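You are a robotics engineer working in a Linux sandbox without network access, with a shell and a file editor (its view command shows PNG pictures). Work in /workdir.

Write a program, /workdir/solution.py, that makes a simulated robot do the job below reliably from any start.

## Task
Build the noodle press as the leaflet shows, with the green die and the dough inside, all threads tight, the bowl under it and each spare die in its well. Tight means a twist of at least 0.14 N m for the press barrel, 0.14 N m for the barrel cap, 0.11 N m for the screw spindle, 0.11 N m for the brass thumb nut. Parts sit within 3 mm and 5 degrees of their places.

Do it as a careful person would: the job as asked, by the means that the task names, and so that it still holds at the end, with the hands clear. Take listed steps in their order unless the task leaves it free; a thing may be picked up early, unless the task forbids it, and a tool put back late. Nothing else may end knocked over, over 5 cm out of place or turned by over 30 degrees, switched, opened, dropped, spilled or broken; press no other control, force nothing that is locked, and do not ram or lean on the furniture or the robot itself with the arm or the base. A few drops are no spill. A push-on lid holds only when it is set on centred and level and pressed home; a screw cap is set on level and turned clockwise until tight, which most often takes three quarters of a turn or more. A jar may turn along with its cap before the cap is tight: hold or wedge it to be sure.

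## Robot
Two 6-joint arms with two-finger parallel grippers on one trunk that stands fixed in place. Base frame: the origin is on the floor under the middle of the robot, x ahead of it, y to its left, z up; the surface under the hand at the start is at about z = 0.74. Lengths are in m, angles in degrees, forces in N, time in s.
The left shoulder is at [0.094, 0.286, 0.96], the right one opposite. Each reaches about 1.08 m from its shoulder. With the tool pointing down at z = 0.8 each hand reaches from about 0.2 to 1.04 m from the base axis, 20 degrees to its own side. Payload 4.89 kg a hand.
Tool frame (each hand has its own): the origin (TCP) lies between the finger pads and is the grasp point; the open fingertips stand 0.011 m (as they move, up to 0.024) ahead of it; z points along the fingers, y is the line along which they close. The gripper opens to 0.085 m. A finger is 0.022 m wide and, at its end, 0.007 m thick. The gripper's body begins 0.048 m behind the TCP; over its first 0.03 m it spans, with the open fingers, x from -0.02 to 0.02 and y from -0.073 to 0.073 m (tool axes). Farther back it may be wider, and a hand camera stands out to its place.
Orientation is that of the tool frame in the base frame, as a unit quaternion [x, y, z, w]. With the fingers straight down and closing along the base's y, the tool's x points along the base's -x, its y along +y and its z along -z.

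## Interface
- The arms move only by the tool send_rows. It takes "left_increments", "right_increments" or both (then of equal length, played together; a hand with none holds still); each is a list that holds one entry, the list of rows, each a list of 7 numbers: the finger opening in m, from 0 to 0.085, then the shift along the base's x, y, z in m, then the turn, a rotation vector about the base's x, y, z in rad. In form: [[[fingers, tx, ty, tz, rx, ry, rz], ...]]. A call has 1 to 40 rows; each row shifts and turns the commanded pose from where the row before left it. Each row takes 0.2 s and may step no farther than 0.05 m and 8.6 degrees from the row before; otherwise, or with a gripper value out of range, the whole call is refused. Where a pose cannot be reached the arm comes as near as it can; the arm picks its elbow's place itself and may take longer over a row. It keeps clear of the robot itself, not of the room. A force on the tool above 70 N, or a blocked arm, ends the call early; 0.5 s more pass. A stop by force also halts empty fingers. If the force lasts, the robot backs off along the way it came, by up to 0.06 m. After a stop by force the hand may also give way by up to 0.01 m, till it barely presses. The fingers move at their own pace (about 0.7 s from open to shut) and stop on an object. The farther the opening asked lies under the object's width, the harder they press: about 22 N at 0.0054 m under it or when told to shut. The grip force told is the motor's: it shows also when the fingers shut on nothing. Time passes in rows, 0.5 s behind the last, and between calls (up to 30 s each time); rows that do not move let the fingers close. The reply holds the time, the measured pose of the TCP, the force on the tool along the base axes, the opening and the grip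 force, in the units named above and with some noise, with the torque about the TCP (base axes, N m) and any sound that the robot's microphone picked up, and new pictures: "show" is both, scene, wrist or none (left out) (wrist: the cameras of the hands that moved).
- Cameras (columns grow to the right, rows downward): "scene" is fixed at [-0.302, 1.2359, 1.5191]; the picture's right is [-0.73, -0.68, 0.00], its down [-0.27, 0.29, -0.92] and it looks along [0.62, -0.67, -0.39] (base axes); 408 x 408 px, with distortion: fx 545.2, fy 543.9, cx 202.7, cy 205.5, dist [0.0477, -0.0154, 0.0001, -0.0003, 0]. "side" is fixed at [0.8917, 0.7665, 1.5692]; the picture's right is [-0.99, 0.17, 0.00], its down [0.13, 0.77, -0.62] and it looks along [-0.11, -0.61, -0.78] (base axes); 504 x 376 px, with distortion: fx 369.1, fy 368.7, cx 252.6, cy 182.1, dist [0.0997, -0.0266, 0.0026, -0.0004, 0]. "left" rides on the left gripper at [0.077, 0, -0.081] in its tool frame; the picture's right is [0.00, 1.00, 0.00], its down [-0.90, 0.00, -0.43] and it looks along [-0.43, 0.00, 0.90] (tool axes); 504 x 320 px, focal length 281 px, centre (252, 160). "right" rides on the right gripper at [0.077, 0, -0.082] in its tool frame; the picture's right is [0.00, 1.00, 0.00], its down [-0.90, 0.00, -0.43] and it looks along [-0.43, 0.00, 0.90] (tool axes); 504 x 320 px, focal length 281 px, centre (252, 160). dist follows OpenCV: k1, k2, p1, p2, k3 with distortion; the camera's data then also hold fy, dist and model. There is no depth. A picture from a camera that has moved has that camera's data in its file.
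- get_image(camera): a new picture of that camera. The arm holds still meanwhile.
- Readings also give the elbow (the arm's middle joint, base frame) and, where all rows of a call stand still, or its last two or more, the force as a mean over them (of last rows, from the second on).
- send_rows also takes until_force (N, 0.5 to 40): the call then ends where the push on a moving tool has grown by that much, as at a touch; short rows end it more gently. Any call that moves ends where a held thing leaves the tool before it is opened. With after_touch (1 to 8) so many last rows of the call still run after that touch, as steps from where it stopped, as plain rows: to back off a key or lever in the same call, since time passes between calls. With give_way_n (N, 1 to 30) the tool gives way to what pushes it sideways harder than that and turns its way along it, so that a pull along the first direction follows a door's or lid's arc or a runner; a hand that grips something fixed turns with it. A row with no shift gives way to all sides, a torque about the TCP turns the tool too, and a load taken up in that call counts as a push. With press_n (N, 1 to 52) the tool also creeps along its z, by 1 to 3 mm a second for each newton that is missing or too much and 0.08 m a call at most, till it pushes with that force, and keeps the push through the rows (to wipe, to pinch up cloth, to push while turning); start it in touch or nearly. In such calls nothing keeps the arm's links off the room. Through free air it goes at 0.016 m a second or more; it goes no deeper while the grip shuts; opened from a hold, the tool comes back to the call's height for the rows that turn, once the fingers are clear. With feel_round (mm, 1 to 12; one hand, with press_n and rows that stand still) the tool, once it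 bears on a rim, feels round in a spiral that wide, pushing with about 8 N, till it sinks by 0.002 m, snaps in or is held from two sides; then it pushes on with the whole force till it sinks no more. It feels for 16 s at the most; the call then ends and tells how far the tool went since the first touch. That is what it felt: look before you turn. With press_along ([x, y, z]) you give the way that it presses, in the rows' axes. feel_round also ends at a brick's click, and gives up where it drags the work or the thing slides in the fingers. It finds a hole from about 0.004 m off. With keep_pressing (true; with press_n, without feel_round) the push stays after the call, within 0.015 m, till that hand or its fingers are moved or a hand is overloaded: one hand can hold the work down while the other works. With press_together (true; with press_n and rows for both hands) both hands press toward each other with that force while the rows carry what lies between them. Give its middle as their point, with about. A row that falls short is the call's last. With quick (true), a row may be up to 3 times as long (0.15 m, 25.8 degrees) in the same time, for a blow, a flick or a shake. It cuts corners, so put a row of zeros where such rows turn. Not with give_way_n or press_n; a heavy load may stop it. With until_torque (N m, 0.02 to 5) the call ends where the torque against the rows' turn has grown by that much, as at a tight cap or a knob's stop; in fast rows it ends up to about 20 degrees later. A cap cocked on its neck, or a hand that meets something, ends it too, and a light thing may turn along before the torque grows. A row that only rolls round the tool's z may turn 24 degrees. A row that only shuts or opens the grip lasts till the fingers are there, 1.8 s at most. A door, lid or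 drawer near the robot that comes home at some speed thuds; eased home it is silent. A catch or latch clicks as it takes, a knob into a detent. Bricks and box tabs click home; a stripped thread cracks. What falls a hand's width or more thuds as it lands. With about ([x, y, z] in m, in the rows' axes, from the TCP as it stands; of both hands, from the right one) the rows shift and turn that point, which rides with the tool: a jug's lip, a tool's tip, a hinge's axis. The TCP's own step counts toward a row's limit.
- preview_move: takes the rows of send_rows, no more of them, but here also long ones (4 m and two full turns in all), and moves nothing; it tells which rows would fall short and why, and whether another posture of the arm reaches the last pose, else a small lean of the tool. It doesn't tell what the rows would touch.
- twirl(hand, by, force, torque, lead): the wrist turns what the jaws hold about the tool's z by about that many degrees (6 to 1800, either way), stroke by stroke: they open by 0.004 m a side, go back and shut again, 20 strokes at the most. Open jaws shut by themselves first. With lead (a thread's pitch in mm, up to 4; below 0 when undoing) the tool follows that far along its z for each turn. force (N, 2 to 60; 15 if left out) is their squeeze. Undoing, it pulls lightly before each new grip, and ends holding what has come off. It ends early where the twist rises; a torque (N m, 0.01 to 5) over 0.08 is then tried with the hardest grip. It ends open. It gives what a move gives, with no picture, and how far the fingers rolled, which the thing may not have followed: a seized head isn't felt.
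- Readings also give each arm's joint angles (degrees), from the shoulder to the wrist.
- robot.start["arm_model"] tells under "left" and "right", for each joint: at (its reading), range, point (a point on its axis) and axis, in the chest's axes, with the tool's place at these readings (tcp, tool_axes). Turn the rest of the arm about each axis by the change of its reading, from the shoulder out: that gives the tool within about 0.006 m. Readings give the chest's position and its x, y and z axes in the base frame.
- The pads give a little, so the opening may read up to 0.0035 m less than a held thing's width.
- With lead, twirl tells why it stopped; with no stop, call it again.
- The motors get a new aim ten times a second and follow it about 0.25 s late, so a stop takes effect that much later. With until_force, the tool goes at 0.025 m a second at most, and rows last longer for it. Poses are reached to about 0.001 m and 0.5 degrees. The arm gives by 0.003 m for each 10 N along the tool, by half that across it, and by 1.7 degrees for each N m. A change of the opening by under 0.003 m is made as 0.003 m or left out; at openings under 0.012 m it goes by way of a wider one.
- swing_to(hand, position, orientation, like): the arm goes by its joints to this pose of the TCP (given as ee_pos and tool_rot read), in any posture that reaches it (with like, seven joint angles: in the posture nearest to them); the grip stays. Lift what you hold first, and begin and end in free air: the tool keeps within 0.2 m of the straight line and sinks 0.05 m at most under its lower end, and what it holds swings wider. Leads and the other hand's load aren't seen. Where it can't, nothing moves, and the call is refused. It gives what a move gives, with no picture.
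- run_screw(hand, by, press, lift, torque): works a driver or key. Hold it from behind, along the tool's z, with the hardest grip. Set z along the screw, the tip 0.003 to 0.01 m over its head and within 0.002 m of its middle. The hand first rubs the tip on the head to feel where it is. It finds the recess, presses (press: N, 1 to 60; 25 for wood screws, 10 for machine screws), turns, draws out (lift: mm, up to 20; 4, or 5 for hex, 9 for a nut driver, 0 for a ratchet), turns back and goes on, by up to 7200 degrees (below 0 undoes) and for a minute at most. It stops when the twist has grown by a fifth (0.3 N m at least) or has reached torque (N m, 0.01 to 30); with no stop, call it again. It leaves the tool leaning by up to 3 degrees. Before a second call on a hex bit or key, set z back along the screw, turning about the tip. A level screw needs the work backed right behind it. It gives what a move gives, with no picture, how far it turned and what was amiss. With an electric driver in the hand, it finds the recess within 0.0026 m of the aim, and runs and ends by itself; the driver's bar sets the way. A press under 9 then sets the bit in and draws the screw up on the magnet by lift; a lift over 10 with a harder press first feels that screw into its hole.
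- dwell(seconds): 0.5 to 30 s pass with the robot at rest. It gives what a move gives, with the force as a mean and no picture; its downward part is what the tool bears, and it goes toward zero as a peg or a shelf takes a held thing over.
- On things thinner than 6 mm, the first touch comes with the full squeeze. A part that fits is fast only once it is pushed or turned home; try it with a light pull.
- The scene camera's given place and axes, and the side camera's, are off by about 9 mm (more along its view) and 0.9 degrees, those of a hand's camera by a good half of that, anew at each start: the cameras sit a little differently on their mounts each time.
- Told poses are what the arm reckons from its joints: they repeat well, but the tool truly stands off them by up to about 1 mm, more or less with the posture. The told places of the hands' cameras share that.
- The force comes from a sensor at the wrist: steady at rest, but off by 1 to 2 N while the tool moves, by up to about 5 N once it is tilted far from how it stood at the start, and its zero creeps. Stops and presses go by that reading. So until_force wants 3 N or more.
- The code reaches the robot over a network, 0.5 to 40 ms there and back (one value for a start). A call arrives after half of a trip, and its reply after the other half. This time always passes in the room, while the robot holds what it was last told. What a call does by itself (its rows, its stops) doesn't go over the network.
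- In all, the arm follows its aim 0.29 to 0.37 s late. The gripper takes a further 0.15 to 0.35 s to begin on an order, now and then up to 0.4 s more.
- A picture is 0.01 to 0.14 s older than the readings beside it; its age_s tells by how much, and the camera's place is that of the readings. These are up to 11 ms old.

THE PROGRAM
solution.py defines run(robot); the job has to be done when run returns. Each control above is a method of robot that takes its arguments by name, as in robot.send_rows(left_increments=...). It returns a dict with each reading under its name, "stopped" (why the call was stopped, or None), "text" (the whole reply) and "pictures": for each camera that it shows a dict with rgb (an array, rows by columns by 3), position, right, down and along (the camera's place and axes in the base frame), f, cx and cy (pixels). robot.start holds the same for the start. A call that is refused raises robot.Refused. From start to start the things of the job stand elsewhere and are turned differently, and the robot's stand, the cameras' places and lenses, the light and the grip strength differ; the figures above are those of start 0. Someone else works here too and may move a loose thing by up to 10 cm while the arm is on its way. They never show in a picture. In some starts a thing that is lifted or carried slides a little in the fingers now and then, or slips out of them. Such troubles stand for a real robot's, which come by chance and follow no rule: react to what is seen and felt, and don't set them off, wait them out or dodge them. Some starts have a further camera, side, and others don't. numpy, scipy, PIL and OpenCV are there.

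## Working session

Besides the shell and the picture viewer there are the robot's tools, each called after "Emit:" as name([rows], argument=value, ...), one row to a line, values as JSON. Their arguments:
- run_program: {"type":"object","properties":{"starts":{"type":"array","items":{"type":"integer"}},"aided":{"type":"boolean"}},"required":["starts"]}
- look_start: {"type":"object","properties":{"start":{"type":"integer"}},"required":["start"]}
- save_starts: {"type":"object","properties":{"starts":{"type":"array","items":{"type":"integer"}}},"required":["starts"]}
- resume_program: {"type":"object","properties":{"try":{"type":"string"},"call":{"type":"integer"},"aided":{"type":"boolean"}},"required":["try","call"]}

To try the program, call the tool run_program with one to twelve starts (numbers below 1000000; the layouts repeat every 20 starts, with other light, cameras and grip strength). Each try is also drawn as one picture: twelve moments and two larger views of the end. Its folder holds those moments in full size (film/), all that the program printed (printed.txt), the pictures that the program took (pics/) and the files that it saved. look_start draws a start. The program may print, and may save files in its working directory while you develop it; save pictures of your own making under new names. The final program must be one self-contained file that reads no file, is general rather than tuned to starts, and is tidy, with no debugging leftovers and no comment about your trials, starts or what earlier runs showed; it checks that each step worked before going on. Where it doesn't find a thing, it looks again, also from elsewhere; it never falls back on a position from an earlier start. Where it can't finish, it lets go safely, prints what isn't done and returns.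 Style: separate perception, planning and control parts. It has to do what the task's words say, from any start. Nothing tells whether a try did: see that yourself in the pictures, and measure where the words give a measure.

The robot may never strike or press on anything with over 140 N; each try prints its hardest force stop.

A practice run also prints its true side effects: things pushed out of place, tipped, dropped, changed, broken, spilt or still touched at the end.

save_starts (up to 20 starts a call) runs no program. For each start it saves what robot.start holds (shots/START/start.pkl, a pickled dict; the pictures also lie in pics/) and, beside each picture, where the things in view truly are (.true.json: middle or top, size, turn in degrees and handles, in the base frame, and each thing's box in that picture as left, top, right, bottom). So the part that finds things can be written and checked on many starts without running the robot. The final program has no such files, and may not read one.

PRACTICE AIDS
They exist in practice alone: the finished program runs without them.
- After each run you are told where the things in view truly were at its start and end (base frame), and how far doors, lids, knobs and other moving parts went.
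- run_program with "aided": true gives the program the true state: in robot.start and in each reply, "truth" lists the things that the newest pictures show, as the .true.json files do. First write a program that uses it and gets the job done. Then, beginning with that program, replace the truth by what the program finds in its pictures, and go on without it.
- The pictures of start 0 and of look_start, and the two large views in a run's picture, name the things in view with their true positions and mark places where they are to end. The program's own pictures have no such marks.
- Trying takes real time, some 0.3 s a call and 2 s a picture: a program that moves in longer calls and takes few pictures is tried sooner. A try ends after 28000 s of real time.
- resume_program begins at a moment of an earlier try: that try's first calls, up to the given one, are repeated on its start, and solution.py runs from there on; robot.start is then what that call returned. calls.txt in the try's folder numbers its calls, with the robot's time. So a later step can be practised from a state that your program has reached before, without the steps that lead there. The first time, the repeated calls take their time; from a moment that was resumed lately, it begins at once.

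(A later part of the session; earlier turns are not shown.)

```bash
cd /workdir && cat src/30_view.py src/35_fit.py
```

```text
# ----------------------------------------------------------------------------
# Perception: pictures of the hands' cameras
# ----------------------------------------------------------------------------
# Hues are (log red/green, log green/blue), counted from the hue of the table top.
HUES = {'wood': [(0.0, 0.0), (0.03, 0.08), (-0.03, -0.08), (0.07, 0.02)],
        'pale': [(-0.17, -0.32), (-0.11, -0.22), (-0.22, -0.45)],
        'brass': [(0.02, 0.28), (0.08, 0.5), (0.17, 0.7), (-0.08, 0.3)],
        'orange': [(0.35, 0.2), (0.45, 0.45), (0.6, 0.7)],
        'brown': [(0.2, -0.1), (0.25, 0.1), (0.14, -0.2)],
        'red': [(0.5, -0.25), (0.75, -0.25), (1.0, -0.2)],
        'green': [(-0.75, 0.1), (-0.5, 0.05)],
        'mint': [(-0.55, -0.15), (-0.42, -0.2)],
        'blue': [(-0.75, -0.92), (-0.5, -0.8)]}


def paint(mask, polygon):
    hull = cv2.convexHull(np.round(np.clip(polygon, -3000, 3000) * 4).astype(np.int32))
    cv2.fillConvexPoly(mask, hull, 1, shift=2)


def grown(mask, pixels):
    return cv2.dilate(mask, cv2.getStructuringElement(cv2.MORPH_ELLIPSE, (2 * pixels + 1,) * 2))


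class Camera:
    """A hand's camera: how it really sits on its mount, and the hue in which it shows the table."""

    def __init__(self):
        self.mount = np.eye(4)
        self.calibrated = False
        self.wood = np.zeros(2)

    def learn_wood(self, views):
        hues = np.vstack([view.hues[::4, ::4][view.image[::4, ::4, 1] > 60] for view in views])
        self.wood = np.median(hues[(hues[:, 0] > 0.04) & (hues[:, 0] < 0.4) & (hues[:, 1] > 0.18)], axis=0)


class View:
    """One picture, with the place of the camera that took it."""
    DIRECTIONS = 8

    def __init__(self, picture, camera, tool, opening):
        axes = np.column_stack([picture['right'], picture['down'], picture['along']])
        self.told = pose(picture['position'], Rotation.from_matrix(axes).as_matrix())
        self.focal, self.centre = picture['f'], np.array([picture['cx'], picture['cy']]) - 0.5
        self.image = cv2.GaussianBlur(picture['rgb'].astype(np.float32), (0, 0), 0.6)
        self.size = np.array(self.image.shape[1::-1])
        self.camera, self.tool, self.opening = camera, tool, opening
        self.finger_masks = {}

    @property
    def pose(self):
        return self.told @ self.camera.mount

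    @property
    def eye(self):
        return self.pose[:3, 3]

    def pixels(self, local):
        return local[..., :2] / np.maximum(local[..., 2:], 0.01) * self.focal + self.centre

    def project(self, points):
        return self.pixels(apply(inverse(self.pose), points))

    def normals(self, points, tangents):
        along = unit(self.project(points + 0.1 * MM * tangents) - self.project(points))
        return along[:, ::-1] * [-1, 1]

    def silhouette(self, hulls, place):
        mask = np.zeros(self.image.shape[:2], np.uint8)
        for hull in hulls:
            local = apply(inverse(self.pose) @ place, hull)
            if (local[:, 2] > 0.01).sum() > 2:
                paint(mask, self.pixels(local))
        return mask

    @property
    def free(self):
        """The pixels that neither the fingers nor the picture's border spoil."""
        margin = 3 if self.camera.calibrated else 16
        if margin not in self.finger_masks:
            mask = 1 - grown(self.silhouette(finger_hulls(self.opening), self.tool), margin)
            mask[:2], mask[-2:], mask[:, :2], mask[:, -2:] = 0, 0, 0, 0
            self.finger_masks[margin] = mask
        return self.finger_masks[margin]

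    def cells(self, pixels):
        column, row = np.moveaxis(np.clip(np.round(pixels), 0, self.size - 1).astype(int), -1, 0)
        return row, column

    def shows(self, points):
        return self.free[self.cells(self.project(points))] > 0

    @cached_property
    def steepness(self):
        """For every pixel, the cosine of the angle between its ray and straight down."""
        rays = (lattice(*map(np.arange, self.size[::-1]))[:, ::-1] - self.centre) / self.focal
        downward = unit(np.c_[rays, np.ones(len(rays))]) @ self.told[:3, :3].T @ -UP
        return downward.reshape(self.size[::-1]).astype(np.float32)

    @cached_property
    def hues(self):
        logs = np.log(self.image + 6)
        return logs[..., :2] - logs[..., 1:]

    @cached_property
    def shares(self):
        """For each colour, how well every pixel fits it, from 0 to 255."""
        hues = self.hues - self.camera.wood.astype(np.float32)
        misfits = np.array([np.min([np.hypot(hues[..., 0] - u, 0.8 * (hues[..., 1] - v)) for u, v in samples], axis=0)
                            for samples in HUES.values()])
        odds = np.exp((misfits.min(axis=0) - misfits) / 0.025)
        shares = dict(zip(HUES, (255 * odds / odds.sum(axis=0)).astype(np.uint8)))
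        brightness = self.image.sum(axis=2)
        darkness = 1 - brightness / (cv2.medianBlur((brightness / 3).astype(np.uint8), 31) * 3.0 + 1)
        shares['dark'] = (255 * np.clip((darkness - 0.35) / 0.2, 0, 1)).astype(np.uint8)
        return shares

    def share(self, colours):
        return sum(self.shares[colour] for colour in colours).astype(np.float32) / 255

    @cached_property
    def edge_maps(self):
        """For each direction of an edge's normal, how clearly such an edge passes by every pixel."""
        dx, dy = (cv2.Sobel(self.image, cv2.CV_32F, *order, ksize=3) / 8 for order in ((1, 0), (0, 1)))
        angles = np.arange(self.DIRECTIONS) * np.pi / self.DIRECTIONS
        slopes = np.array([np.linalg.norm(dx * np.float32(np.cos(a)) + dy * np.float32(np.sin(a)), axis=2)
                           for a in angles])
        across = np.maximum(slopes - 1.2 * np.roll(slopes, self.DIRECTIONS // 2, axis=0), 0)
        return np.array([cv2.GaussianBlur(255 * layer / (layer + 8), (0, 0), 0.8) * self.free
                         for layer in across]).astype(np.uint8)


class Imprint:
    """The edges of a held thing as the hand's camera showed them when the fingers had shut on it."""
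    REACH = 40

    def __init__(self, view, thing, place):
        self.rows, self.columns = np.nonzero(grown(view.silhouette(thing.shape.hulls, place), 2) & view.free)
        self.pattern = self.sample(view, 0)
        self.least_likeness = 0.28 if thing.squash else 0.1     # metal mirrors other things as it is turned

    def sample(self, view, shift):
        edges = view.edge_maps[:, np.clip(self.rows + shift, 0, view.size[1] - 1), self.columns].ravel()
        return unit(edges - edges.mean())

    def slide(self, view):
        """By how many pixels the thing has slid since then, or None where the picture no longer shows it."""
        likeness = [self.pattern @ self.sample(view, shift) for shift in range(-self.REACH, self.REACH + 1)]
        return abs(int(np.argmax(likeness)) - self.REACH) if max(likeness) > self.least_likeness else None


# ----------------------------------------------------------------------------
# Perception: fitting a thing's edges to pictures
# ----------------------------------------------------------------------------
class Scene:
    """Where the things are known to be. Mounted parts ride with the stand."""

    def __init__(self, table):
        self.table = table
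        self.top = None
        self.places = {}
        self.mounted = []
        self.lost = {}      # for each thing that has gone astray, the points at which to look first

    def put(self, thing, place):
        if thing is STAND and self.mounted:
            shift = place @ inverse(self.places[STAND])
            self.places.update({part: shift @ self.places[part] for part in self.mounted})
        self.places[thing] = place
        self.lost.pop(thing, None)

    def lose(self, thing, *likely):
        self.lost[thing] = [*likely, thing.middle(self.places[thing])]
        if thing not in (STAND, LEAFLET):
            del self.places[thing]

    def on_stand(self, at, height):
        return self.places[STAND] @ pose(np.array([*at, height]) * MM)

    def ground_of(self, thing):
        """The stand for a thing that rests on its board, None for one on the table."""
        return STAND if apply(self.places[thing], thing.shape.corners)[:, 2].min() > self.table + 0.01 else None

    def group(self, thing):
        """The shapes that move as one with a thing, each with its pose in the thing's frame."""
        riders = self.mounted if thing is STAND else []
        return [(thing.shape, np.eye(4))] + [(part.shape, inverse(self.places[STAND]) @ self.places[part])
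                                             for part in riders]

    def others(self, thing):
        apart = [thing, *self.lost] + (self.mounted if thing is STAND or STAND in self.lost else [])
        return [(other.shape, place) for other, place in self.places.items() if other not in apart]


@dataclass
class Leeway:
    """How far a thing may be from where it is expected: a shift along two axes and a turn about the third."""
    shift: float
    turn: float = 0.0
    axes: np.ndarray = None
    lift: float = 0.1 * MM
    tilt: float = 0.01

    def __post_init__(self):
        self.axes = np.eye(3) if self.axes is None else self.axes

    def stiffness(self):
        spread = [self.shift, self.shift, self.lift, *np.radians([self.tilt, self.tilt, self.turn + 0.01])]
        frame = np.kron(np.eye(2), self.axes)
        return frame @ np.diag(1 / np.square(spread)) @ frame.T


def resting_leeway(thing, place, shift):
    """The leeway of a thing that rests on a level surface."""
    return Leeway(shift, np.degrees(0.6 * shift / thing.shape.radius) if thing.period or is_tilted(place) else 0.0)


@dataclass
class Sighting:
    place: np.ndarray
    support: float      # the share of the edges in view that the pictures confirm
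    seen: float         # the share of the edges that is in view, in the best picture


class Outline:
    """The edges that one view would show of a thing that is at about this place."""

    def __init__(self, view, thing, place, scene):
        self.view, self.hub = view, thing.shape.middle
        group = scene.group(thing)
        screens = [(shape, place @ relative) for shape, relative in group] + scene.others(thing)
        columns, whole = [], 0.0
        for shape, relative in group:
            points, tangents, weights = shape.visible_edges(apply(inverse(place @ relative), view.eye))
            whole += weights.sum()
            points, tangents = apply(relative, points), tangents @ relative[:3, :3].T
            world = apply(place, points)
            seen = view.shows(world)
            for screen, at in screens:
                if screen is not shape and seen.any() and self.in_line(screen, at, thing, place):
                    seen[seen] = ~screen.hides(apply(inverse(at), world[seen]), apply(inverse(at), view.eye))
            columns.append((points[seen], tangents[seen], weights[seen]))
        self.points, self.tangents, self.weights = (np.concatenate(column) for column in zip(*columns))
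        self.seen = self.weights.sum() / max(whole, 1e-6)

    def in_line(self, screen, at, thing, place):
        first, second = apply(at, screen.middle) - self.view.eye, thing.middle(place) - self.view.eye
        widths = [screen.radius / np.linalg.norm(first), thing.shape.radius / np.linalg.norm(second)]
        return np.radians(angle_between(first, second)) < np.arcsin(np.minimum(widths, 1)).sum()

    def votes(self, place, shifts):
        """How well the picture's edges agree with the outline, for each shift of the place."""
        view, every = self.view, len(self.points) // 160 + 1
        points = apply(place, self.points[::every])
        normals = view.normals(points, self.tangents[::every] @ place[:3, :3].T)
        layers = np.round(np.arctan2(normals[:, 1], normals[:, 0]) / np.pi * view.DIRECTIONS).astype(np.int32)
        local = apply(inverse(view.pose), points).astype(np.float32)
        moves = (shifts @ view.pose[:3, :3]).astype(np.float32)
        scale = view.focal / np.maximum(local[:, 2] + moves[:, 2:], 0.01)
        columns, rows = (np.clip((local[:, k] + moves[:, k, None]) * scale + float(view.centre[k] + 0.5),
                                 0, int(view.size[k] - 1)).astype(np.int32) for k in (0, 1))
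        return view.edge_maps[layers % view.DIRECTIONS, rows, columns] @ (every * self.weights[::every])

    def match(self, place, reach):
        """Finds the picture's edge beside every point, at most reach pixels away."""
        points = apply(place, self.points)
        pixels = self.view.project(points)
        self.normals = self.view.normals(points, self.tangents @ place[:3, :3].T)
        offsets = steps(reach + 0.5, 0.25)
        probes = (pixels[:, None] + offsets[:, None] * self.normals[:, None]).astype(np.float32)
        profiles = cv2.remap(self.view.image, probes[..., 0], probes[..., 1], cv2.INTER_CUBIC,
                             borderMode=cv2.BORDER_REPLICATE)
        slopes, offsets = np.linalg.norm(profiles[:, 4:] - profiles[:, :-4], axis=2), offsets[2:-2]
        best = (slopes * np.exp(-0.5 * (offsets / reach) ** 2)).argmax(axis=1)
        strength = slopes[np.arange(len(best)), best] * (best > 0) * (best < len(offsets) - 1)
        self.found = pixels + offsets[best, None] * self.normals
        self.clarity = strength ** 2 / (strength ** 2 + 8 ** 2)

    def equations(self, place, tolerance):
        """The matches' misses and weights, and how the misses follow a twist of the thing and of the camera."""
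        view, world = self.view, apply(place, self.points)
        local = apply(inverse(view.pose), world)
        misses = np.sum(self.normals * (self.found - view.pixels(local)), axis=1)
        weights = self.weights * self.clarity / (1 + (misses / tolerance) ** 2)
        inward = -np.sum(self.normals * local[:, :2], axis=1) / local[:, 2]
        by_local = np.c_[self.normals, inward] * view.focal / local[:, 2:]
        by_world = by_local @ view.pose[:3, :3].T
        by_thing = np.c_[by_world, np.cross(world - apply(place, self.hub), by_world)]
        return misses, weights, by_thing, -np.c_[by_local, np.cross(local, by_local)]


def nudged(thing, place, step):
    return shifted(turned_about(place, thing.middle(place), twist(step)[:3, :3]), step[:3])


def outlines_of(views, thing, place, scene):
    outlines = [Outline(view, thing, place, scene) for view in views]
    return [outline for outline in outlines if len(outline.points) >= 8]


def support_of(outlines, place):
    for outline in outlines:
        outline.match(place, 2.0)
    confirmed = sum(outline.equations(place, 1.0)[1].sum() for outline in outlines)
    return confirmed / max(sum(outline.weights.sum() for outline in outlines), 1e-6)


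def align(views, thing, guess, scene, leeway):
    """The place within the leeway at which the outline gathers the most votes."""
    pixel = min(np.linalg.norm(thing.middle(guess) - view.eye) / view.focal for view in views)
    reach = steps(leeway.shift, max(1.5 * pixel, leeway.shift / 14))
    lifts = steps(leeway.lift, 4 * MM) if leeway.lift > 2 * MM else [0.0]
    shifts = lattice(reach, reach, lifts) @ leeway.axes.T
    outlines, best, most = outlines_of(views, thing, guess, scene), guess, 0.0
    for angle in steps(leeway.turn, np.degrees(2.5 * pixel / thing.shape.radius)) if outlines else ():
        place = turned_about(guess, thing.middle(guess), turn(leeway.axes[:, 2], angle))
        votes = sum(outline.votes(place, shifts) for outline in outlines)
        if votes.max() > most:
            best, most = shifted(place, shifts[votes.argmax()]), votes.max()
    return best


def locate(views, thing, guess, scene, leeway):
    """Fits a thing near the guess: first by votes, then by least squares on the matched edges."""
    place = align(views, thing, guess, scene, leeway)
    stiffness, total = leeway.stiffness(), np.zeros(6)
    for reaches in ((3.0, 2.5), (2.0, 1.5, 1.5)):
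        outlines = outlines_of(views, thing, place, scene)
        if not outlines:
            return Sighting(place, 0.0, 0.0)
        for reach in reaches:
            normal, pull = stiffness.copy(), -stiffness @ total
            for outline in outlines:
                outline.match(place, reach)
                misses, weights, by_thing, _ = outline.equations(place, 0.4 * reach)
                normal += by_thing.T @ (weights[:, None] * by_thing) / EDGE_REDUNDANCY
                pull += by_thing.T @ (weights * misses) / EDGE_REDUNDANCY
            step = np.linalg.solve(normal, pull)
            place, total = nudged(thing, place, step), total + step
    return Sighting(place, support_of(outlines, place), max(outline.seen for outline in outlines))


EDGE_REDUNDANCY = 4.0


def calibrate(camera, views, scene):
    """Finds the camera's mount and the stand's place from views all round the stand. Returns the worst support."""
    place = scene.places[STAND]
    outlines = []
    for view in views:
        own = locate([view], STAND, place, scene, Leeway(0.024, 2.5, lift=0.024, tilt=1.0)).place
        for outline in outlines_of([view], STAND, own, scene):
            outline.match(own, 2.0)
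            outlines.append(outline)
    stiffness = np.diag(1 / np.square([0.05, 0.05, 1e-5, 1e-5, 1e-5, 0.1, 0.005, 0.005, 0.005, 0.01, 0.01, 0.01]))
    total = np.zeros(12)
    for tolerance in (30, 10, 4, 2, 1.2, 1.0, 0.8, 0.6, 0.6):
        normal, pull = stiffness.copy(), -stiffness @ total
        for outline in outlines:
            if tolerance < 2:
                outline.match(place, 2.5 * tolerance)
            misses, weights, by_thing, by_mount = outline.equations(place, tolerance)
            slopes = np.c_[by_thing, by_mount]
            normal += slopes.T @ (weights[:, None] * slopes) / EDGE_REDUNDANCY
            pull += slopes.T @ (weights * misses) / EDGE_REDUNDANCY
        step = np.linalg.solve(normal, pull)
        place, camera.mount, total = nudged(STAND, place, step[:6]), camera.mount @ twist(step[6:]), total + step
    return place, [support_of([outline], place) for outline in outlines]
```

```bash
cd /workdir && cat src/40_search.py src/50_kinematics.py src/55_room.py
```

```text
# ----------------------------------------------------------------------------
# Perception: searching the table for a thing
# ----------------------------------------------------------------------------
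MAP_CELL = 3 * MM
MAP_CORNER = np.array([0.2, -0.75])
MAP_SIZE = (350, 500)


def resting_pose(thing, posture, yaw=0.0):
    """How a thing rests on a level surface at z = 0, its middle over the origin. The spindle stands in its holder."""
    foot = HOLDER_FLOOR if thing is SPINDLE else 0.0
    tilt, height = {'upright': (0, foot), 'flipped': (180, thing.height), 'lying': thing.lying}[posture]
    place = pose(height * UP, turn('z', yaw) @ turn('y', tilt))
    return shifted(place, -apply(place, thing.mark.middle) * [1, 1, 0])


def unexplained(view, thing, scene, ground=None):
    """The pixels that show neither the fingers nor a known thing other than this one and its ground."""
    mask, ground = np.zeros_like(view.free), ground or (HOLDER if thing is SPINDLE else None)
    for shape, place in scene.others(thing):
        if not (ground and shape is ground.shape):
            mask |= view.silhouette(shape.hulls, place)
    return view.free & (1 - grown(mask, 1))


def colour_map(views, masks, colours, height):
    """How much every cell of a level plane shows the colours, as a mean over the views."""
    total, weight = np.zeros((2, *MAP_SIZE[::-1]), np.float32)
    cells = np.array([[MAP_CELL, 0, MAP_CORNER[0]], [0, MAP_CELL, MAP_CORNER[1]], [0, 0, height], [0, 0, 1]])
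    for view, mask in zip(views, masks):
        lens = np.array([[view.focal, 0, view.centre[0]], [0, view.focal, view.centre[1]], [0, 0, 1]])
        to_pixels = lens @ (inverse(view.pose) @ cells)[:3]
        trust = mask * view.steepness ** 6 * (view.steepness > 0.5)
        ahead = (np.arange(MAP_SIZE[0]) * to_pixels[2, 0] + np.arange(MAP_SIZE[1])[:, None] * to_pixels[2, 1]
                 + to_pixels[2, 2]) > 0
        for layer, source in ((total, trust * view.share(colours)), (weight, trust)):
            layer += ahead * cv2.warpPerspective(source, to_pixels, MAP_SIZE,
                                                 flags=cv2.INTER_LINEAR | cv2.WARP_INVERSE_MAP)
    return total / (weight + 0.002)


def table_top(views, height):
    """The cells of the map that lie on the table: the hull of the largest wooden area."""
    wood = (colour_map(views, [view.free for view in views], ('wood',), height) > 0.6).astype(np.uint8)
    _, labels, areas, _ = cv2.connectedComponentsWithStats(cv2.erode(wood, np.ones((5, 5), np.uint8)))
    top = np.zeros_like(wood)
    paint(top, np.argwhere(labels == 1 + areas[1:, cv2.CC_STAT_AREA].argmax())[:, ::-1])
    return top


def footprint_kernel(points):
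    """Weights that reward a colour on the points' footprint and count against it just outside."""
    reach = int(np.abs(points[:, :2]).max() / MAP_CELL) + 6
    inside = np.zeros((2 * reach + 1,) * 2, np.uint8)
    columns, rows = np.round(points[:, :2] / MAP_CELL).astype(int).T + reach
    inside[rows, columns] = 1
    inside = cv2.morphologyEx(inside, cv2.MORPH_CLOSE, np.ones((3, 3), np.uint8))
    ring = grown(inside, 4) - grown(inside, 1)
    return (inside / inside.sum() - 0.7 * ring / ring.sum()).astype(np.float32)


def candidates(views, masks, thing, posture, level, region):
    """The places at which the colours in the views suggest the thing, the likeliest first."""
    mark = thing.mark
    period = 360 if posture == 'lying' else thing.period
    spacing = 6 if mark.radius > 0.1 else 12
    rests = [raised(resting_pose(thing, posture, yaw), level) for yaw in np.arange(0, max(period, 1), spacing)]
    height = np.percentile(apply(rests[0], mark.filling)[:, 2], 70)
    colour = colour_map(views, masks, thing.colours, height)
    fits = np.array([cv2.filter2D(colour, -1, footprint_kernel(apply(rest, mark.filling)),
                                  borderType=cv2.BORDER_REPLICATE) for rest in rests])
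    best = fits.max(axis=0) * region
    while best.max() > 0.18:
        row, column = np.unravel_index(best.argmax(), best.shape)
        cv2.circle(best, (int(column), int(row)), int(0.5 * thing.shape.radius / MAP_CELL) + 2, 0, -1)
        yield shifted(rests[fits[:, row, column].argmax()], [*(MAP_CORNER + MAP_CELL * np.array([column, row])), 0])


def colour_agreement(views, masks, thing, place, scene):
    """How well the thing's colours fill its outline at this place, less how far they spill over it."""
    inner, outer = [np.zeros(0)], [np.zeros(1)]
    for view, mask in zip(views, masks):
        for rider, relative in scene.group(thing)[1:]:
            mask = mask & (1 - view.silhouette(rider.hulls, place @ relative))
        share = view.share(thing.colours)
        cells = view.cells(view.project(apply(place, thing.mark.filling)))
        inner.append(share[cells][mask[cells] > 0])
        silhouette = view.silhouette(thing.shape.hulls, place)
        outer.append(share[(grown(silhouette, 6) > grown(silhouette, 2)) & (mask > 0)])
    inner, outer = np.concatenate(inner), np.concatenate(outer)
    return float(inner.mean() - 1.5 * outer.mean()) if len(inner) else 0.0


def colour_fill(view, thing, place, scene):
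    """The share of the thing's colours in the pixels that would show it at this place, past all other things."""
    points = apply(place, thing.shape.filling[::11])
    points = points[view.shows(points)]
    for screen, at in scene.others(thing):
        points = points[~screen.hides(apply(inverse(at), points), apply(inverse(at), view.eye))]
    return float(view.share(thing.colours)[view.cells(view.project(points))].sum() / max(len(points), 1))


def best_views(views, masks, thing, place, count):
    """The views that show the most of a thing from nearest by."""
    points = apply(place, thing.mark.filling[::7])
    worth = [mask[view.cells(view.project(points))].mean() ** 2 / np.linalg.norm(thing.middle(place) - view.eye) ** 2
             for view, mask in zip(views, masks)]
    chosen = [i for i in np.argsort(worth)[::-1][:count] if worth[i] > 0.2 * max(worth)]
    return [views[i] for i in chosen], [masks[i] for i in chosen]


def level_of(ground, scene):
    """The height of the table or, given the stand, of its board, and the cells of the map that it covers."""
    if ground is None:
        return scene.table, cv2.erode(scene.top, np.ones((11, 11), np.uint8), borderValue=0)
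    corners, region = apply(scene.places[ground], ground.shape.hulls[0]), np.zeros_like(scene.top)
    paint(region, (corners[:, :2] - MAP_CORNER) / MAP_CELL)
    return corners[:, 2].max(), region


def judge(views, masks, thing, guess, scene):
    """Fits a thing near a guess. Returns how much the colours and edges speak for it, and its place."""
    calibrated = all(view.camera.calibrated for view in views)
    views, masks = best_views(views, masks, thing, guess, 3 if calibrated else 1)
    if not views:
        return 0.0, guess
    turning = 45 if thing.period == 90 else 12 if thing.period or is_tilted(guess) else 0
    leeway = Leeway(max(0.009, 0.16 * thing.shape.radius), turning, lift=0.0005 if calibrated else 0.012)
    sighting = locate(views, thing, guess, scene, leeway)
    colour = colour_agreement(views, masks, thing, sighting.place, scene)
    return sighting.support * max(colour, 0) * min(1.0, sighting.seen / 0.5), sighting.place


def search(views, thing, scene, postures, ground=None):
    """The place at which colours and edges speak most for the thing, with its score."""
    masks = [unexplained(view, thing, scene, ground) for view in views]
    best, top = None, 0.0
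    for posture in postures:
        for rank, place in zip(range(12), candidates(views, masks, thing, posture, *level_of(ground, scene))):
            if rank >= 4 and top > 0.45:
                break
            for yaw in (0, 180) if posture == 'lying' or thing.period == 360 else (0,):
                guess = turned_about(place, apply(place, thing.mark.middle), turn('z', yaw))
                score, fitted = judge(views, masks, thing, guess, scene)
                if score > top:
                    best, top = fitted, score
    return best, top


def find_leaflet(views, scene):
    """The leaflet faces the robot: it is a wide block that is not wood, with wood before it and at its sides."""
    masks = [unexplained(view, LEAFLET, scene) for view in views]
    wood = colour_map(views, masks, ('wood',), scene.table)
    other = colour_map(views, masks, [colour for colour in HUES if colour != 'wood'], scene.table) * scene.top
    across, cell = steps(0.2, 0.01), MAP_CELL
    areas = [(other, lattice(across, np.arange(0.005, 0.09, 0.01))),
             (wood, lattice(across, np.arange(-0.035, 0, 0.01))),
             (wood, lattice([-0.24, -0.22, 0.22, 0.24], [-0.005, 0.005, 0.015]))]
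    guess, best = None, 0.0
    for yaw in -90 + steps(45, 3):
        fit = 0
        for colour, points in areas:
            kernel = np.zeros((171, 171), np.float32)
            columns, rows = np.round(points @ turn('z', yaw)[:2, :2].T / cell).astype(int).T + 85
            kernel[rows, columns] = 1 / len(points)
            fit = fit + cv2.filter2D(colour, -1, kernel, borderType=cv2.BORDER_CONSTANT) / len(areas)
        if fit.max() > best:
            row, column = np.unravel_index(fit.argmax(), fit.shape)
            guess, best = pose([*(MAP_CORNER + cell * np.array([column, row])), scene.table], turn('z', yaw)), fit.max()
    return locate(views, LEAFLET, guess, scene, Leeway(0.03, 4.0)).place, float(best)


# ----------------------------------------------------------------------------
# Planning: what an arm can reach
# ----------------------------------------------------------------------------
class Kinematics:
    """Closed-form inverse kinematics of one arm, elbow up, from the model that the robot gives."""
    STRAIGHTEST_ELBOW = 5.0
    ROLL_LIMIT = 168.0

    def __init__(self, model, chest):
        points = np.array(model['point']) + chest
        self.base = np.array([*points[0, :2], points[1, 2]])
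        across = unit(model['axis'][1])
        in_plane = points - np.outer(points @ across, across)
        self.upper_arm = np.linalg.norm(in_plane[3] - in_plane[1])
        self.forearm = np.linalg.norm(in_plane[4] - in_plane[3])
        self.wrist = abs((points[6] - points[4]) @ unit(model['axis'][5]))
        self.hand = abs((np.array(model['tcp']) + chest - points[5]) @ unit(model['axis'][6]))
        self.offset = (points[6] - self.base) @ across
        self.ranges = np.array(model['range'])

    def solve(self, tools):
        """For tool poses (n, 4, 4): whether each is reached, the last joint's roll, and the arm's skeleton."""
        fingers = tools[:, :3, 2]
        wrist = tools[:, :3, 3] - self.hand * fingers
        spoke = (wrist - self.base)[:, :2]
        span = np.maximum(np.linalg.norm(spoke, axis=1), abs(self.offset) + 0.01)
        azimuth = np.arctan2(spoke[:, 1], spoke[:, 0]) - np.arcsin(self.offset / span)
        outward = np.c_[np.cos(azimuth), np.sin(azimuth), np.zeros(len(tools))]
        across = np.cross(UP, outward)
        link = unit(np.cross(fingers, across))
        knuckle = wrist - self.wrist * link
        reach, rise = np.sum((knuckle - self.base) * outward, axis=1), knuckle[:, 2] - self.base[2]
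        a, b = self.upper_arm, self.forearm
        bend = np.arccos(np.clip((reach ** 2 + rise ** 2 - a * a - b * b) / (2 * a * b), -1, 1))
        shoulder = np.arctan2(reach, rise) - np.arctan2(b * np.sin(bend), a + b * np.cos(bend))
        pitch = np.degrees(shoulder + bend - np.arctan2(np.sum(link * outward, axis=1), link[:, 2])) + 90
        roll = np.degrees(np.arctan2(np.sum(tools[:, :3, 1] * -link, axis=1), np.sum(tools[:, :3, 0] * -link, axis=1)))
        reached = ((np.degrees(bend) > self.STRAIGHTEST_ELBOW) & (np.degrees(bend) < self.ranges[3, 1] - 6)
                   & (pitch > self.ranges[4, 0] + 8) & (pitch < self.ranges[4, 1] - 8) & (reach > 0.08)
                   & (np.abs(roll) < self.ROLL_LIMIT) & (np.abs(np.sum(fingers * across, axis=1)) < 0.9))
        elbow = self.base + a * (np.sin(shoulder)[:, None] * outward + np.cos(shoulder)[:, None] * UP)
        side = np.sign(self.offset) * across
        skeleton = [elbow, knuckle - self.offset * across - 0.015 * side, knuckle + 0.015 * side,
                    wrist + 0.015 * link, wrist + 0.13 * fingers]
        return reached, roll, np.stack(skeleton, axis=1)

    def reaches(self, *tools):
        return bool(self.solve(np.array(tools))[0].all())

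    def roll(self, tool):
        return float(self.solve(tool[None])[1][0])

    def outward(self, point):
        """The bearing of the arm's plane when the tool stands upright at point."""
        spoke = (point - self.base)[:2]
        return bearing(spoke) - np.degrees(np.arcsin(self.offset / max(np.linalg.norm(spoke), 0.2)))


# ----------------------------------------------------------------------------
# Planning: the room round a hand, and routes through it
# ----------------------------------------------------------------------------
FAR = 0.05
HAND_BOXES = [((-20, -73, -78), (20, 73, -56)), ((-38, -38, -140), (38, 38, -80)),
              ((30, -19, -118), (99, 19, -84)), ((-58, -22, -123), (-33, 22, -82))]
ARM_RADIUS = 0.06


@lru_cache(maxsize=None)
def hand_surface(opening):
    """Points on the hand, in the tool frame, and the extra room that each of them needs."""
    groups = []
    for index, (depth, outline) in enumerate(finger_pieces(opening)):
        spacing, extra = (4.0, 0.0) if index < 2 else (10.0, 2.0)
        corners = np.array(outline)
        border = np.vstack([np.linspace(a, b, int(np.linalg.norm(b - a) / spacing) + 1, endpoint=False)
                            for a, b in zip(corners, np.roll(corners, 1, axis=0))])
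        points = [(x, side * y, z) for x in steps(depth, 1.9 * spacing) for y, z in border for side in (-1, 1)]
        groups.append((np.array(points), extra))
    for low, high in HAND_BOXES:
        points = lattice(*(np.linspace(a, b, int((b - a) / 18) + 2) for a, b in zip(low, high)))
        groups.append((points[(np.isclose(points, low) | np.isclose(points, high)).any(axis=1)], 4.0))
    return (np.vstack([points for points, _ in groups]) * MM,
            np.concatenate([np.full(len(points), extra) for points, extra in groups]) * MM)


@dataclass
class Load:
    """A thing between the fingers."""
    thing: Thing
    in_hand: np.ndarray     # its pose in the tool frame
    origin: np.ndarray      # its pose before it was taken
    imprint: Imprint
    slid: bool = False
    refusals: int = 0       # how often putting it down has failed

    def surface(self):
        points = self.thing.shape.corners
        return apply(self.in_hand, points[::len(points) // 150 + 1])


def posture_of(tool, kinematics):
    """A tool pose as position, swing of the fingers from straight down, and yaw within the wrist's range."""
    swing = unit(np.cross(-UP, tool[:3, 2])) * np.radians(angle_between(-UP, tool[:3, 2]))
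    yaw, outward = bearing(-Rotation.from_rotvec(-swing).apply(tool[:3, 0])), kinematics.outward(tool[:3, 3])
    return np.r_[tool[:3, 3], swing, outward + wrap(yaw - outward)]


def sweep(first, last, stride):
    """Tool poses from one posture to another, at most stride and 8 degrees apart, easing in and out."""
    change = last - first
    strides = max(np.linalg.norm(change[:3]) / stride, (np.degrees(np.linalg.norm(change[3:6])) + abs(change[6])) / 8)
    speeds = np.ones(int(strides) + 3 if strides > 0.3 else 1)
    speeds[[0, -1]] = 0.5
    postures = first + np.outer(np.cumsum(speeds) / speeds.sum(), change)
    return [pose(p[:3], Rotation.from_rotvec(p[3:6]).as_matrix() @ tool_axes(p[6])) for p in postures]


class Workspace:
    """Tells how near one arm comes to the things of the scene, and finds it a clear way."""
    CEILING = 0.40

    def __init__(self, side, kinematics, scene):
        self.side, self.kinematics, self.scene = side, kinematics, scene
        self.sign = 1 if side == 'left' else -1

    def distances(self, points, without=()):
        """How far the points are from the table and the things, counted up to FAR beyond an arm's radius."""
        distances = np.minimum(points[..., 2] - self.scene.table, FAR + ARM_RADIUS)
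        low, high = points.reshape(-1, 3).min(axis=0), points.reshape(-1, 3).max(axis=0)
        for thing, place in self.scene.places.items():
            middle, reach = thing.middle(place), thing.shape.radius + FAR + ARM_RADIUS
            if thing not in without and np.linalg.norm(np.clip(middle, low, high) - middle) < reach:
                near = np.linalg.norm(points - middle, axis=-1) < thing.shape.radius + distances
                distances[near] = np.minimum(distances[near], thing.shape.distance(apply(inverse(place), points[near])))
        return distances

    def reached(self, tools):
        return self.kinematics.solve(tools)[0] & (self.sign * tools[:, 1, 3] > -0.3)

    def gaps(self, tools, opening, without=(), load=None):
        """For each tool pose, the free room at points all over the hand, the arm and the load."""
        points, extra = hand_surface(round(opening, 3))
        if load:
            carried = load.surface()
            points, extra = np.vstack([points, carried]), np.r_[extra, np.zeros(len(carried))]
            without = (*without, load.thing)
        joints = self.kinematics.solve(tools)[2]
        limbs = np.concatenate([joints[:, :-1] + f * np.diff(joints, axis=1) for f in np.linspace(0.2, 1, 5)], axis=1)
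        cloud = np.concatenate([points @ tools[:, :3, :3].transpose(0, 2, 1) + tools[:, None, :3, 3], limbs], axis=1)
        return np.minimum(self.distances(cloud, without) - np.r_[extra, np.full(limbs.shape[1], ARM_RADIUS)], FAR)

    def room(self, tools, opening, without=(), load=None):
        """The least gap over some tool poses; negative where one of them is out of reach."""
        tools = np.array(tools)
        return float(self.gaps(tools, opening, without, load).min()) if self.reached(tools).all() else -1.0

    def line(self, start, goal, stride):
        return sweep(posture_of(start, self.kinematics), posture_of(goal, self.kinematics), stride)

    def lifted(self, tool, height):
        """The pose at that height over this one, drawn toward the shoulder as far as the reach demands."""
        inward = unit((self.kinematics.base - tool[:3, 3]) * [1, 1, 0])
        poses = np.array([shifted(tool, max(height - tool[2, 3], 0) * UP + pull * inward)
                          for pull in np.arange(0, 0.2, 0.015)])
        return poses[self.reached(poses).argmax()]

    def cruising_height(self, start, goal, load):
        """The TCP's height at which the hand passes over all that stands near its way, but for the leaflet."""
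        way = np.linspace(start[:2, 3], goal[:2, 3], 12)
        tops = [apply(place, thing.shape.corners)[:, 2].max() for thing, place in self.scene.places.items()
                if thing is not LEAFLET and not (load and thing is load.thing)
                and np.linalg.norm(way - thing.middle(place)[:2], axis=1).min() < thing.shape.radius + 0.15]
        hanging = [0.025] + [-(load.surface() @ tool[2, :3]).min() for tool in (start, goal) if load]
        return max([self.scene.table + 0.04, *tops]) + 0.025 + max(hanging)

    def route(self, start, goal, opening, load=None):
        """Tool poses that lead up, across and down to the goal clear of everything, or None."""
        lowest = min(start[2, 3], goal[2, 3])
        cruise = max(self.cruising_height(start, goal, load), lowest)
        heights = [cruise, *np.arange(cruise + 0.03, self.scene.table + self.CEILING, 0.03),
                   *np.arange(cruise - 0.02, lowest - 0.02, -0.02)]
        for backs, margin, height in itertools.product(([0.0], [0.0, 0.04, 0.09]), (0.022, 0.012, 0.004), heights):
            up = self.ascent(start, height, backs, opening, load, margin)
            down = up and self.ascent(goal, height, backs, opening, load, margin)
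            if down and self.passable(up[-1], down[-1], opening, load, margin):
                corners = up + down[::-1]
                return [tool for a, b in zip(corners, corners[1:]) if not np.allclose(a, b)
                        for tool in self.line(a, b, 0.03 if load else 0.045)]
        return None

    def ascent(self, tool, height, backs, opening, load, margin):
        """The corners of a clear way up to a height, which first backs off along the fingers if need be; or None."""
        needed = min(float(self.gaps(tool[None], opening, load=load).min()) - 2 * MM, margin)
        for away in (backed(tool, distance) for distance in backs):
            corners = [tool, away, self.lifted(away, height)]
            if all(self.passable(a, b, opening, load, needed) for a, b in zip(corners, corners[1:])):
                return corners
        return None

    def passable(self, start, goal, opening, load, needed):
        """Whether the straight way is clear and, once the arm is well within its range, stays there."""
        if np.allclose(start, goal):
            return True
        tools = np.array([start, *self.line(start, goal, 0.012)])
        reached, rolls = self.reached(tools), self.kinematics.solve(tools)[1]
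        return ((reached[:-1] <= reached[1:]).all() and np.abs(np.diff(rolls)).max() < 40
                and self.gaps(tools[1:], opening, load=load).min() >= needed)

    def hover(self, tool, opening):
        """The pose on the fingers' line of approach from which the camera has a good view of their goal."""
        poses = [backed(tool, distance) for distance in np.arange(0.02, 0.061, 0.005)]
        clear = list(itertools.takewhile(lambda p: self.room([p], opening) > 1.5 * MM, poses))
        return (clear or poses[:1])[-1]

    def vantages(self, point, distance, slant, yaw):
        """Tool poses from which the camera looks down at a point, beginning at that distance, slant and yaw."""
        for farther, more in itertools.product((1, 1.4, 1.9), (0, 12, 25, -12, 38)):
            for turned in (0, 45, -45, 90, -90, 135, -135):
                axes = tool_axes(self.kinematics.outward(point) + wrap(yaw + turned), slant + more - 25.5)
                yield pose(point - axes @ (CAMERA_AT + farther * distance * CAMERA_ALONG), axes)
```

```bash
cd /workdir && cat src/60_plan.py src/65_leaflet.py
```

```text
# ----------------------------------------------------------------------------
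# Planning: how to take a thing and by which legs to bring it to its berth
# ----------------------------------------------------------------------------
PUSH_OPENING = 0.06


@dataclass(eq=False)
class Grip:
    tool: np.ndarray        # the tool's pose in the thing's frame
    width: float
    ajar: float             # the opening with which the fingers come and go
    cost: float = 0.0


def grip_at(tips, axes, width, cost=0.0, slack=12 * MM):
    """The grip that brings the middle between the fingertips' ends to the point tips."""
    return Grip(pose(np.array(tips) - fingertip_reach(width) * axes[:, 2], axes), width, width + slack, cost)


@lru_cache(maxsize=None)
def grips_of(thing):
    """The ways to hold a thing, the best first. The first is the one from straight above."""
    if thing is STAND:
        return [grip_at(np.array([18, 0, 76]) * MM, turn('y', lean) @ tool_axes(yaw), 60 * MM, lean / 30)
                for lean in (0, 15, 30) for yaw in (0, 180)]
    if thing is BOWL:
        return [grip_at((0, -52 * MM, 28 * MM), turn('x', 9.5) @ turn('y', lean) @ tool_axes(yaw), thing.width,
                        abs(lean) / 30, slack=16 * MM) for lean in (0, 15, -15, 30, -30) for yaw in (0, 180)]
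    grips = [grip_at(thing.tips * UP, tool_axes(45 if thing is WHEEL else 0), thing.width, slack=11 * MM)]
    for (width, height), lean, depth in itertools.product(thing.waists, (15, 28, 42, 52, 65, 90, 115, 132), (10, 6, 3)):
        for axes in (tool_axes(0, lean), tool_axes(0, -lean)):
            cost = 0.5 + min(lean, 52) / 50 + lean / 400 + (10 - depth) / 8
            grips.append(grip_at((height * UP + depth * axes[:, 2]) * MM, axes, width * MM, cost))
    return sorted(grips, key=lambda grip: grip.cost)


@dataclass(eq=False)
class Berth:
    """A place to which a thing can be brought, with its way there from free air."""
    way: list               # poses in the support's frame
    support: Thing = None   # what it rests on, if not the table
    from_above: bool = False

    def poses(self, scene):
        return [scene.places[self.support] @ place for place in self.way] if self.support else self.way


@dataclass
class Stance:
    """One arm's hold on a thing at one place. The spin turns the hold about the thing's axis."""
    space: Workspace
    grip: Grip
    spin: float
    cost: float

    def tool(self, place, in_hand=None):
        return place @ pose(rotation=turn('z', self.spin)) @ (self.grip.tool if in_hand is None else inverse(in_hand))


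@dataclass
class Leg:
    pick: Stance
    berth: Berth


def table_berth(place):
    return Berth([raised(place, 0.025), place])


HOLDER_BERTH = Berth([pose(40 * MM * UP), pose(HOLDER_FLOOR * UP)], HOLDER)


class Planner:
    """Chooses arm and grip for a thing and, where no single leg will do, a place to put it down in between."""
    STEEPEST_LEAN = 68

    def __init__(self, scene, spaces):
        self.scene, self.spaces = scene, spaces

    def stance(self, space, thing, grip, way, in_hand=None, now=None):
        """The best spin for a hand that holds the thing all along a way and lets go at its end, or None."""
        spins = np.arange(0, 360, thing.period or 15)
        holds = np.array([Stance(space, grip, spin, 0).tool(np.eye(4), in_hand) for spin in spins])
        tools = way[-1] @ holds
        beyond = pose(2 * MM * unit((way[-1][:3, 3] - space.kinematics.base) * [1, 1, 0]))
        phases = ([(place @ holds, grip.width) for place in reversed(way)]
                  + [(tools @ pose(-distance * UP), grip.ajar) for distance in (0, 0.01, 0.022)])
        fit = -tools[:, 2, 2] > np.cos(np.radians(self.STEEPEST_LEAN))
        costs = (np.abs(space.kinematics.solve(tools)[1]) / 150) ** 4 + 1.5 * (1 + tools[:, 2, 2])
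        if now is not None:
            costs += 0.3 * (np.linalg.norm(tools[:, :3, :3] - now[:3, :3], axis=(1, 2)) > 0.18)
        for poses, _ in phases:
            if fit.any():
                fit &= space.reached(poses) & space.reached(beyond @ poses)
        for poses, opening in phases:
            if fit.any():
                gaps = space.gaps(poses[fit], opening, (thing,))
                costs[fit] += (np.clip(1 - gaps / 0.014, 0, 1) ** 3).sum(axis=1) / 25
                fit[fit] = gaps.min(axis=1) > 0.8 * MM
        if not fit.any() or self.in_own_way(thing, grip):
            return None
        best = np.flatnonzero(fit)[costs[fit].argmin()]
        stretch = np.linalg.norm((tools[best, :3, 3] - space.kinematics.base)[:2])
        return Stance(space, grip, float(spins[best]), float(costs[best] + stretch))

    @staticmethod
    @lru_cache(maxsize=None)
    def in_own_way(thing, grip):
        """Whether the open hand would touch the very thing that it comes for."""
        points = hand_surface(round(grip.ajar, 3))[0]
        return min(thing.shape.distance(apply(backed(grip.tool, d), points)).min() for d in (0, 0.01, 0.02)) < 0

    def picks(self, thing, place, grips):
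        """For each grip and arm that can take the thing at this place, the stance."""
        for grip, space in itertools.product(grips, self.spaces):
            stance = self.stance(space, thing, grip, [raised(place, 0.02), place])
            if stance:
                yield stance

    def loose(self, but):
        return {other: place for other, place in self.scene.places.items()
                if other not in (but, STAND, *self.scene.mounted)}

    def admits(self, berth, thing):
        """Whether the thing passes all loose things on its way into the berth."""
        points = np.vstack([apply(place, thing.shape.filling[::5]) for place in berth.poses(self.scene)])
        return all(other.shape.distance(apply(inverse(place), points)).min() > 4 * MM
                   for other, place in self.loose(thing).items() if other is not berth.support)

    def best_leg(self, thing, picks, berths):
        best, least = None, np.inf
        berths = [berth for berth in berths if self.admits(berth, thing)]
        for (rank, berth), pick in itertools.product(enumerate(berths), picks):
            cost = pick.cost + pick.grip.cost + 0.4 * rank
            if cost < least and (not berth.from_above or pick.grip is grips_of(thing)[0]):
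                drop = self.stance(pick.space, thing, pick.grip, berth.poses(self.scene))
                if drop and cost + drop.cost < least:
                    best, least = Leg(pick, berth), cost + drop.cost
        return best

    def direct_leg(self, thing, place, berths):
        grips = grips_of(thing)[:1] if berths[0].from_above else grips_of(thing)
        return self.best_leg(thing, list(self.picks(thing, place, grips)), berths)

    def free_spots(self, thing, near):
        """Points of the table with room for the thing and a hand, apart from each other, the handiest first."""
        spots = lattice(np.arange(0.40, 0.84, 0.02), steps(0.46, 0.02), [self.scene.table])
        room = np.full(len(spots), 0.1)
        for other, place in self.scene.places.items():
            for height in (0.004, 0.015, 0.03) if other is not thing else ():
                room = np.minimum(room, other.shape.distance(apply(inverse(place), spots + height * UP)))
        cells = np.round((spots[:, :2] - MAP_CORNER) / MAP_CELL).astype(int)
        inland = cv2.distanceTransform(self.scene.top, cv2.DIST_L2, 3)[cells[:, 1], cells[:, 0]] * MAP_CELL
        costs = np.linalg.norm(spots - near, axis=1) + np.abs(spots[:, 0] - 0.6) - 5 * room
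        chosen = []
        for spot in (spots[i] for i in np.argsort(costs) if room[i] > thing.shape.radius + 0.015 and inland[i] > 0.1):
            if all(np.linalg.norm(spot - other) > 0.09 for other in chosen):
                chosen.append(spot)
        return chosen

    def upright_stops(self, thing, near):
        if thing is SPINDLE:
            return [HOLDER_BERTH] if HOLDER in self.scene.places else []
        yaws = (0, 30, 60) if thing.period else (0,)
        return [table_berth(pose(spot, turn('z', yaw))) for spot in self.free_spots(thing, near) for yaw in yaws]

    def lying_stops(self, thing, near):
        return [table_berth(shifted(resting_pose(thing, 'lying', yaw), spot))
                for spot in (self.free_spots(thing, near) if thing.lying else ()) for yaw in (180, 135, 225, 90, 270)]

    def next_leg(self, thing, berths):
        """The first leg of the shortest chain that ends in one of the berths, or None."""
        place = self.scene.places[thing]
        leg = self.direct_leg(thing, place, berths)
        if leg:
            return leg
        picks = sorted(self.picks(thing, place, grips_of(thing)), key=lambda pick: pick.cost + pick.grip.cost)
        uprights = [stop for stop in self.upright_stops(thing, place[:3, 3])
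                    if self.direct_leg(thing, stop.poses(self.scene)[-1], berths)]
        for stop in uprights:
            leg = self.best_leg(thing, picks, [stop])
            if leg:
                return leg
        for stop in self.lying_stops(thing, place[:3, 3]) if uprights else ():
            leg = self.best_leg(thing, picks, [stop])
            if leg and self.direct_leg(thing, stop.way[-1], uprights[:2]):
                return leg
        return None

    def clearing(self, thing, berths):
        """The part that most crowds a thing or its way in, with stops well away from both; or None."""
        places = [self.scene.places[thing], berths[0].poses(self.scene)[0]]
        middles = np.array([thing.middle(place) for place in places])
        gaps = {other: other.shape.distance(apply(inverse(place), middles)).min()
                for other, place in self.loose(thing).items() if other.width}
        if not gaps or min(gaps.values()) > thing.shape.radius + 0.06:
            return None
        other = min(gaps, key=gaps.get)
        near = self.scene.places[other][:3, 3]
        stops = self.lying_stops(other, near) if other in LIE_AT_FIRST else self.upright_stops(other, near)
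        return other, [stop for stop in stops if min(level_distance(stop.way[-1], place) for place in places) > 0.16]

    def stop_for(self, space, load, grip, near):
        """A berth in which a thing that is in hand can be put down as it was found, or None."""
        uprights, lyings = self.upright_stops(load.thing, near), self.lying_stops(load.thing, near)
        stops = [stop for stop in (uprights + lyings if load.origin[2, 2] > 0.5 else lyings + uprights)
                 if self.stance(space, load.thing, grip, stop.poses(self.scene), load.in_hand)]
        return stops[3 * load.refusals % len(stops)] if stops else None

    def reaches_top(self, stand, spare):
        """Whether a hand gets over the finished press, with that much to spare, if the stand is at this place."""
        top = apply(stand, np.array([*COLLAR_AT, 313]) * MM)
        return any(arm.reaches(pose(top + spare * unit((top - arm.base) * [1, 1, 0]), tool_axes(arm.outward(top))))
                   for arm in (space.kinematics for space in self.spaces))

    def nearer_stand(self):
        """Where the stand is too far away: the shortest free slide that brings it into reach, as a berth."""
        place = self.scene.places[STAND]
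        slides = itertools.product(np.arange(0.01, 0.11, 0.01), (180, 150, 210, 125, 235))
        for distance, way in () if self.reaches_top(place, 4 * MM) else slides:
            berth = Berth([shifted(place, part * distance * heading(way)) for part in (0.5, 1)])
            if self.reaches_top(berth.way[-1], 0.012) and self.direct_leg(STAND, place, [berth]):
                return berth
        return None

    def bowl_push(self, spaces):
        """An arm and its tool poses for pushing the bowl against the pins with both fingers, or None."""
        start = apply(inverse(self.scene.places[STAND]), self.scene.places[BOWL][:3, 3])[1] / MM - 10
        leans = sorted(itertools.product(steps(24, 6), repeat=2), key=lambda pair: np.abs(pair).sum())
        for (first, last), space, yaw in itertools.product(leans, spaces, (90, 270)):
            tools = []
            for y, lean in np.linspace((start, first), (3, last), int((3 - start) / 1.5) + 1):
                axes = turn('x', lean) @ tool_axes(yaw)
                touch = self.scene.on_stand((COLLAR_AT[0], y - 56), 63)
                tools.append(touch @ backed(pose(rotation=axes), fingertip_reach(PUSH_OPENING) - 15 * MM))
            if space.room([raised(tools[0], 0.03), *tools[::3], tools[-1]], PUSH_OPENING, (BOWL,)) > 1.5 * MM:
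                return space, tools
        return None


# ----------------------------------------------------------------------------
# Planning: the leaflet's steps. Heights are those of a part's foot over the table, in millimetres
# ----------------------------------------------------------------------------
@dataclass
class Step:
    thing: Thing
    fitting: str            # how the part goes home
    at: tuple               # where on the stand
    entry: float            # from here it comes straight down
    touch: float            # here it first bears on the press, or is let go
    home: float
    pitch: float = 0.0

    def spot(self, height, y=0.0, yaw=0.0):
        return pose(np.array([self.at[0], self.at[1] + y, height]) * MM, turn('z', yaw))

    def place(self, scene):
        return scene.places[STAND] @ self.spot(self.home)

    def is_near_home(self, scene):
        """Whether the part is over its place or, if it slides in, on the board in line with it."""
        if self.thing not in scene.places:
            return False
        x, y, z = (inverse(self.place(scene)) @ scene.places[self.thing])[:3, 3] / MM
        if self.fitting == 'slide':
            return abs(x) < 12 and -70 < y < 5 and abs(z) < 10
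        return np.hypot(x, y) < 6 and -5 < z < self.entry - self.home + 5

    @property
    def leeway(self):
        """How the part can be off its place after it has been fitted."""
        if self.touch == self.home:
            return Leeway(0.02 if self.fitting == 'slide' else 5 * MM)
        return Leeway(1 * MM, self.thing.period / 2, lift=0.012)

    def accepts(self, home, place):
        too_high = max(4.5, (self.touch - self.home) / 2) * MM
        return level_distance(home, place) < 2.6 * MM and abs(place[2, 3] - home[2, 3]) < too_high

    @cached_property
    def berths(self):
        if self.fitting == 'slide':
            return [Berth([self.spot(self.entry + 30, -93), self.spot(self.entry, -93), self.spot(self.entry, stop),
                           self.spot(self.home, stop)], STAND) for stop in (-25, -35, -45, -55)]
        lowest = self.touch if self.fitting == 'feed' else self.home
        yaw = -{'key': KEY_TURN, 'screw': START_TURN}.get(self.fitting, 0)
        return [Berth([self.spot(self.entry), self.spot(lowest, yaw=yaw)], STAND, from_above=True)]


START_TURN = 90             # the most that a part is turned before its thread holds
KEY_TURN = 110              # the most that the wheel is turned to find its square
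STEPS = [*(Step(die, 'set', WELLS_AT[die.name], 34, 16, 16) for die in SPARE_DIES),
         Step(BOWL, 'slide', COLLAR_AT, 27, 20, 20),
         Step(GREEN_DIE, 'set', COLLAR_AT, 114, 97, 97),
         Step(BARREL, 'screw', COLLAR_AT, 124, 98.3, 89, pitch=3),
         Step(DOUGH, 'feed', COLLAR_AT, 194, 158, 109),
         Step(PISTON, 'feed', COLLAR_AT, 194, 166.6, 151),
         Step(CAP, 'screw', COLLAR_AT, 194, 178.4, 169, pitch=3),
         Step(SPINDLE, 'screw', COLLAR_AT, 207, 192.8, 181, pitch=4),
         Step(WHEEL, 'key', COLLAR_AT, 279, 257, 247.7),
         Step(NUT, 'screw', COLLAR_AT, 278, 267.8, 260, pitch=1.3)]
```

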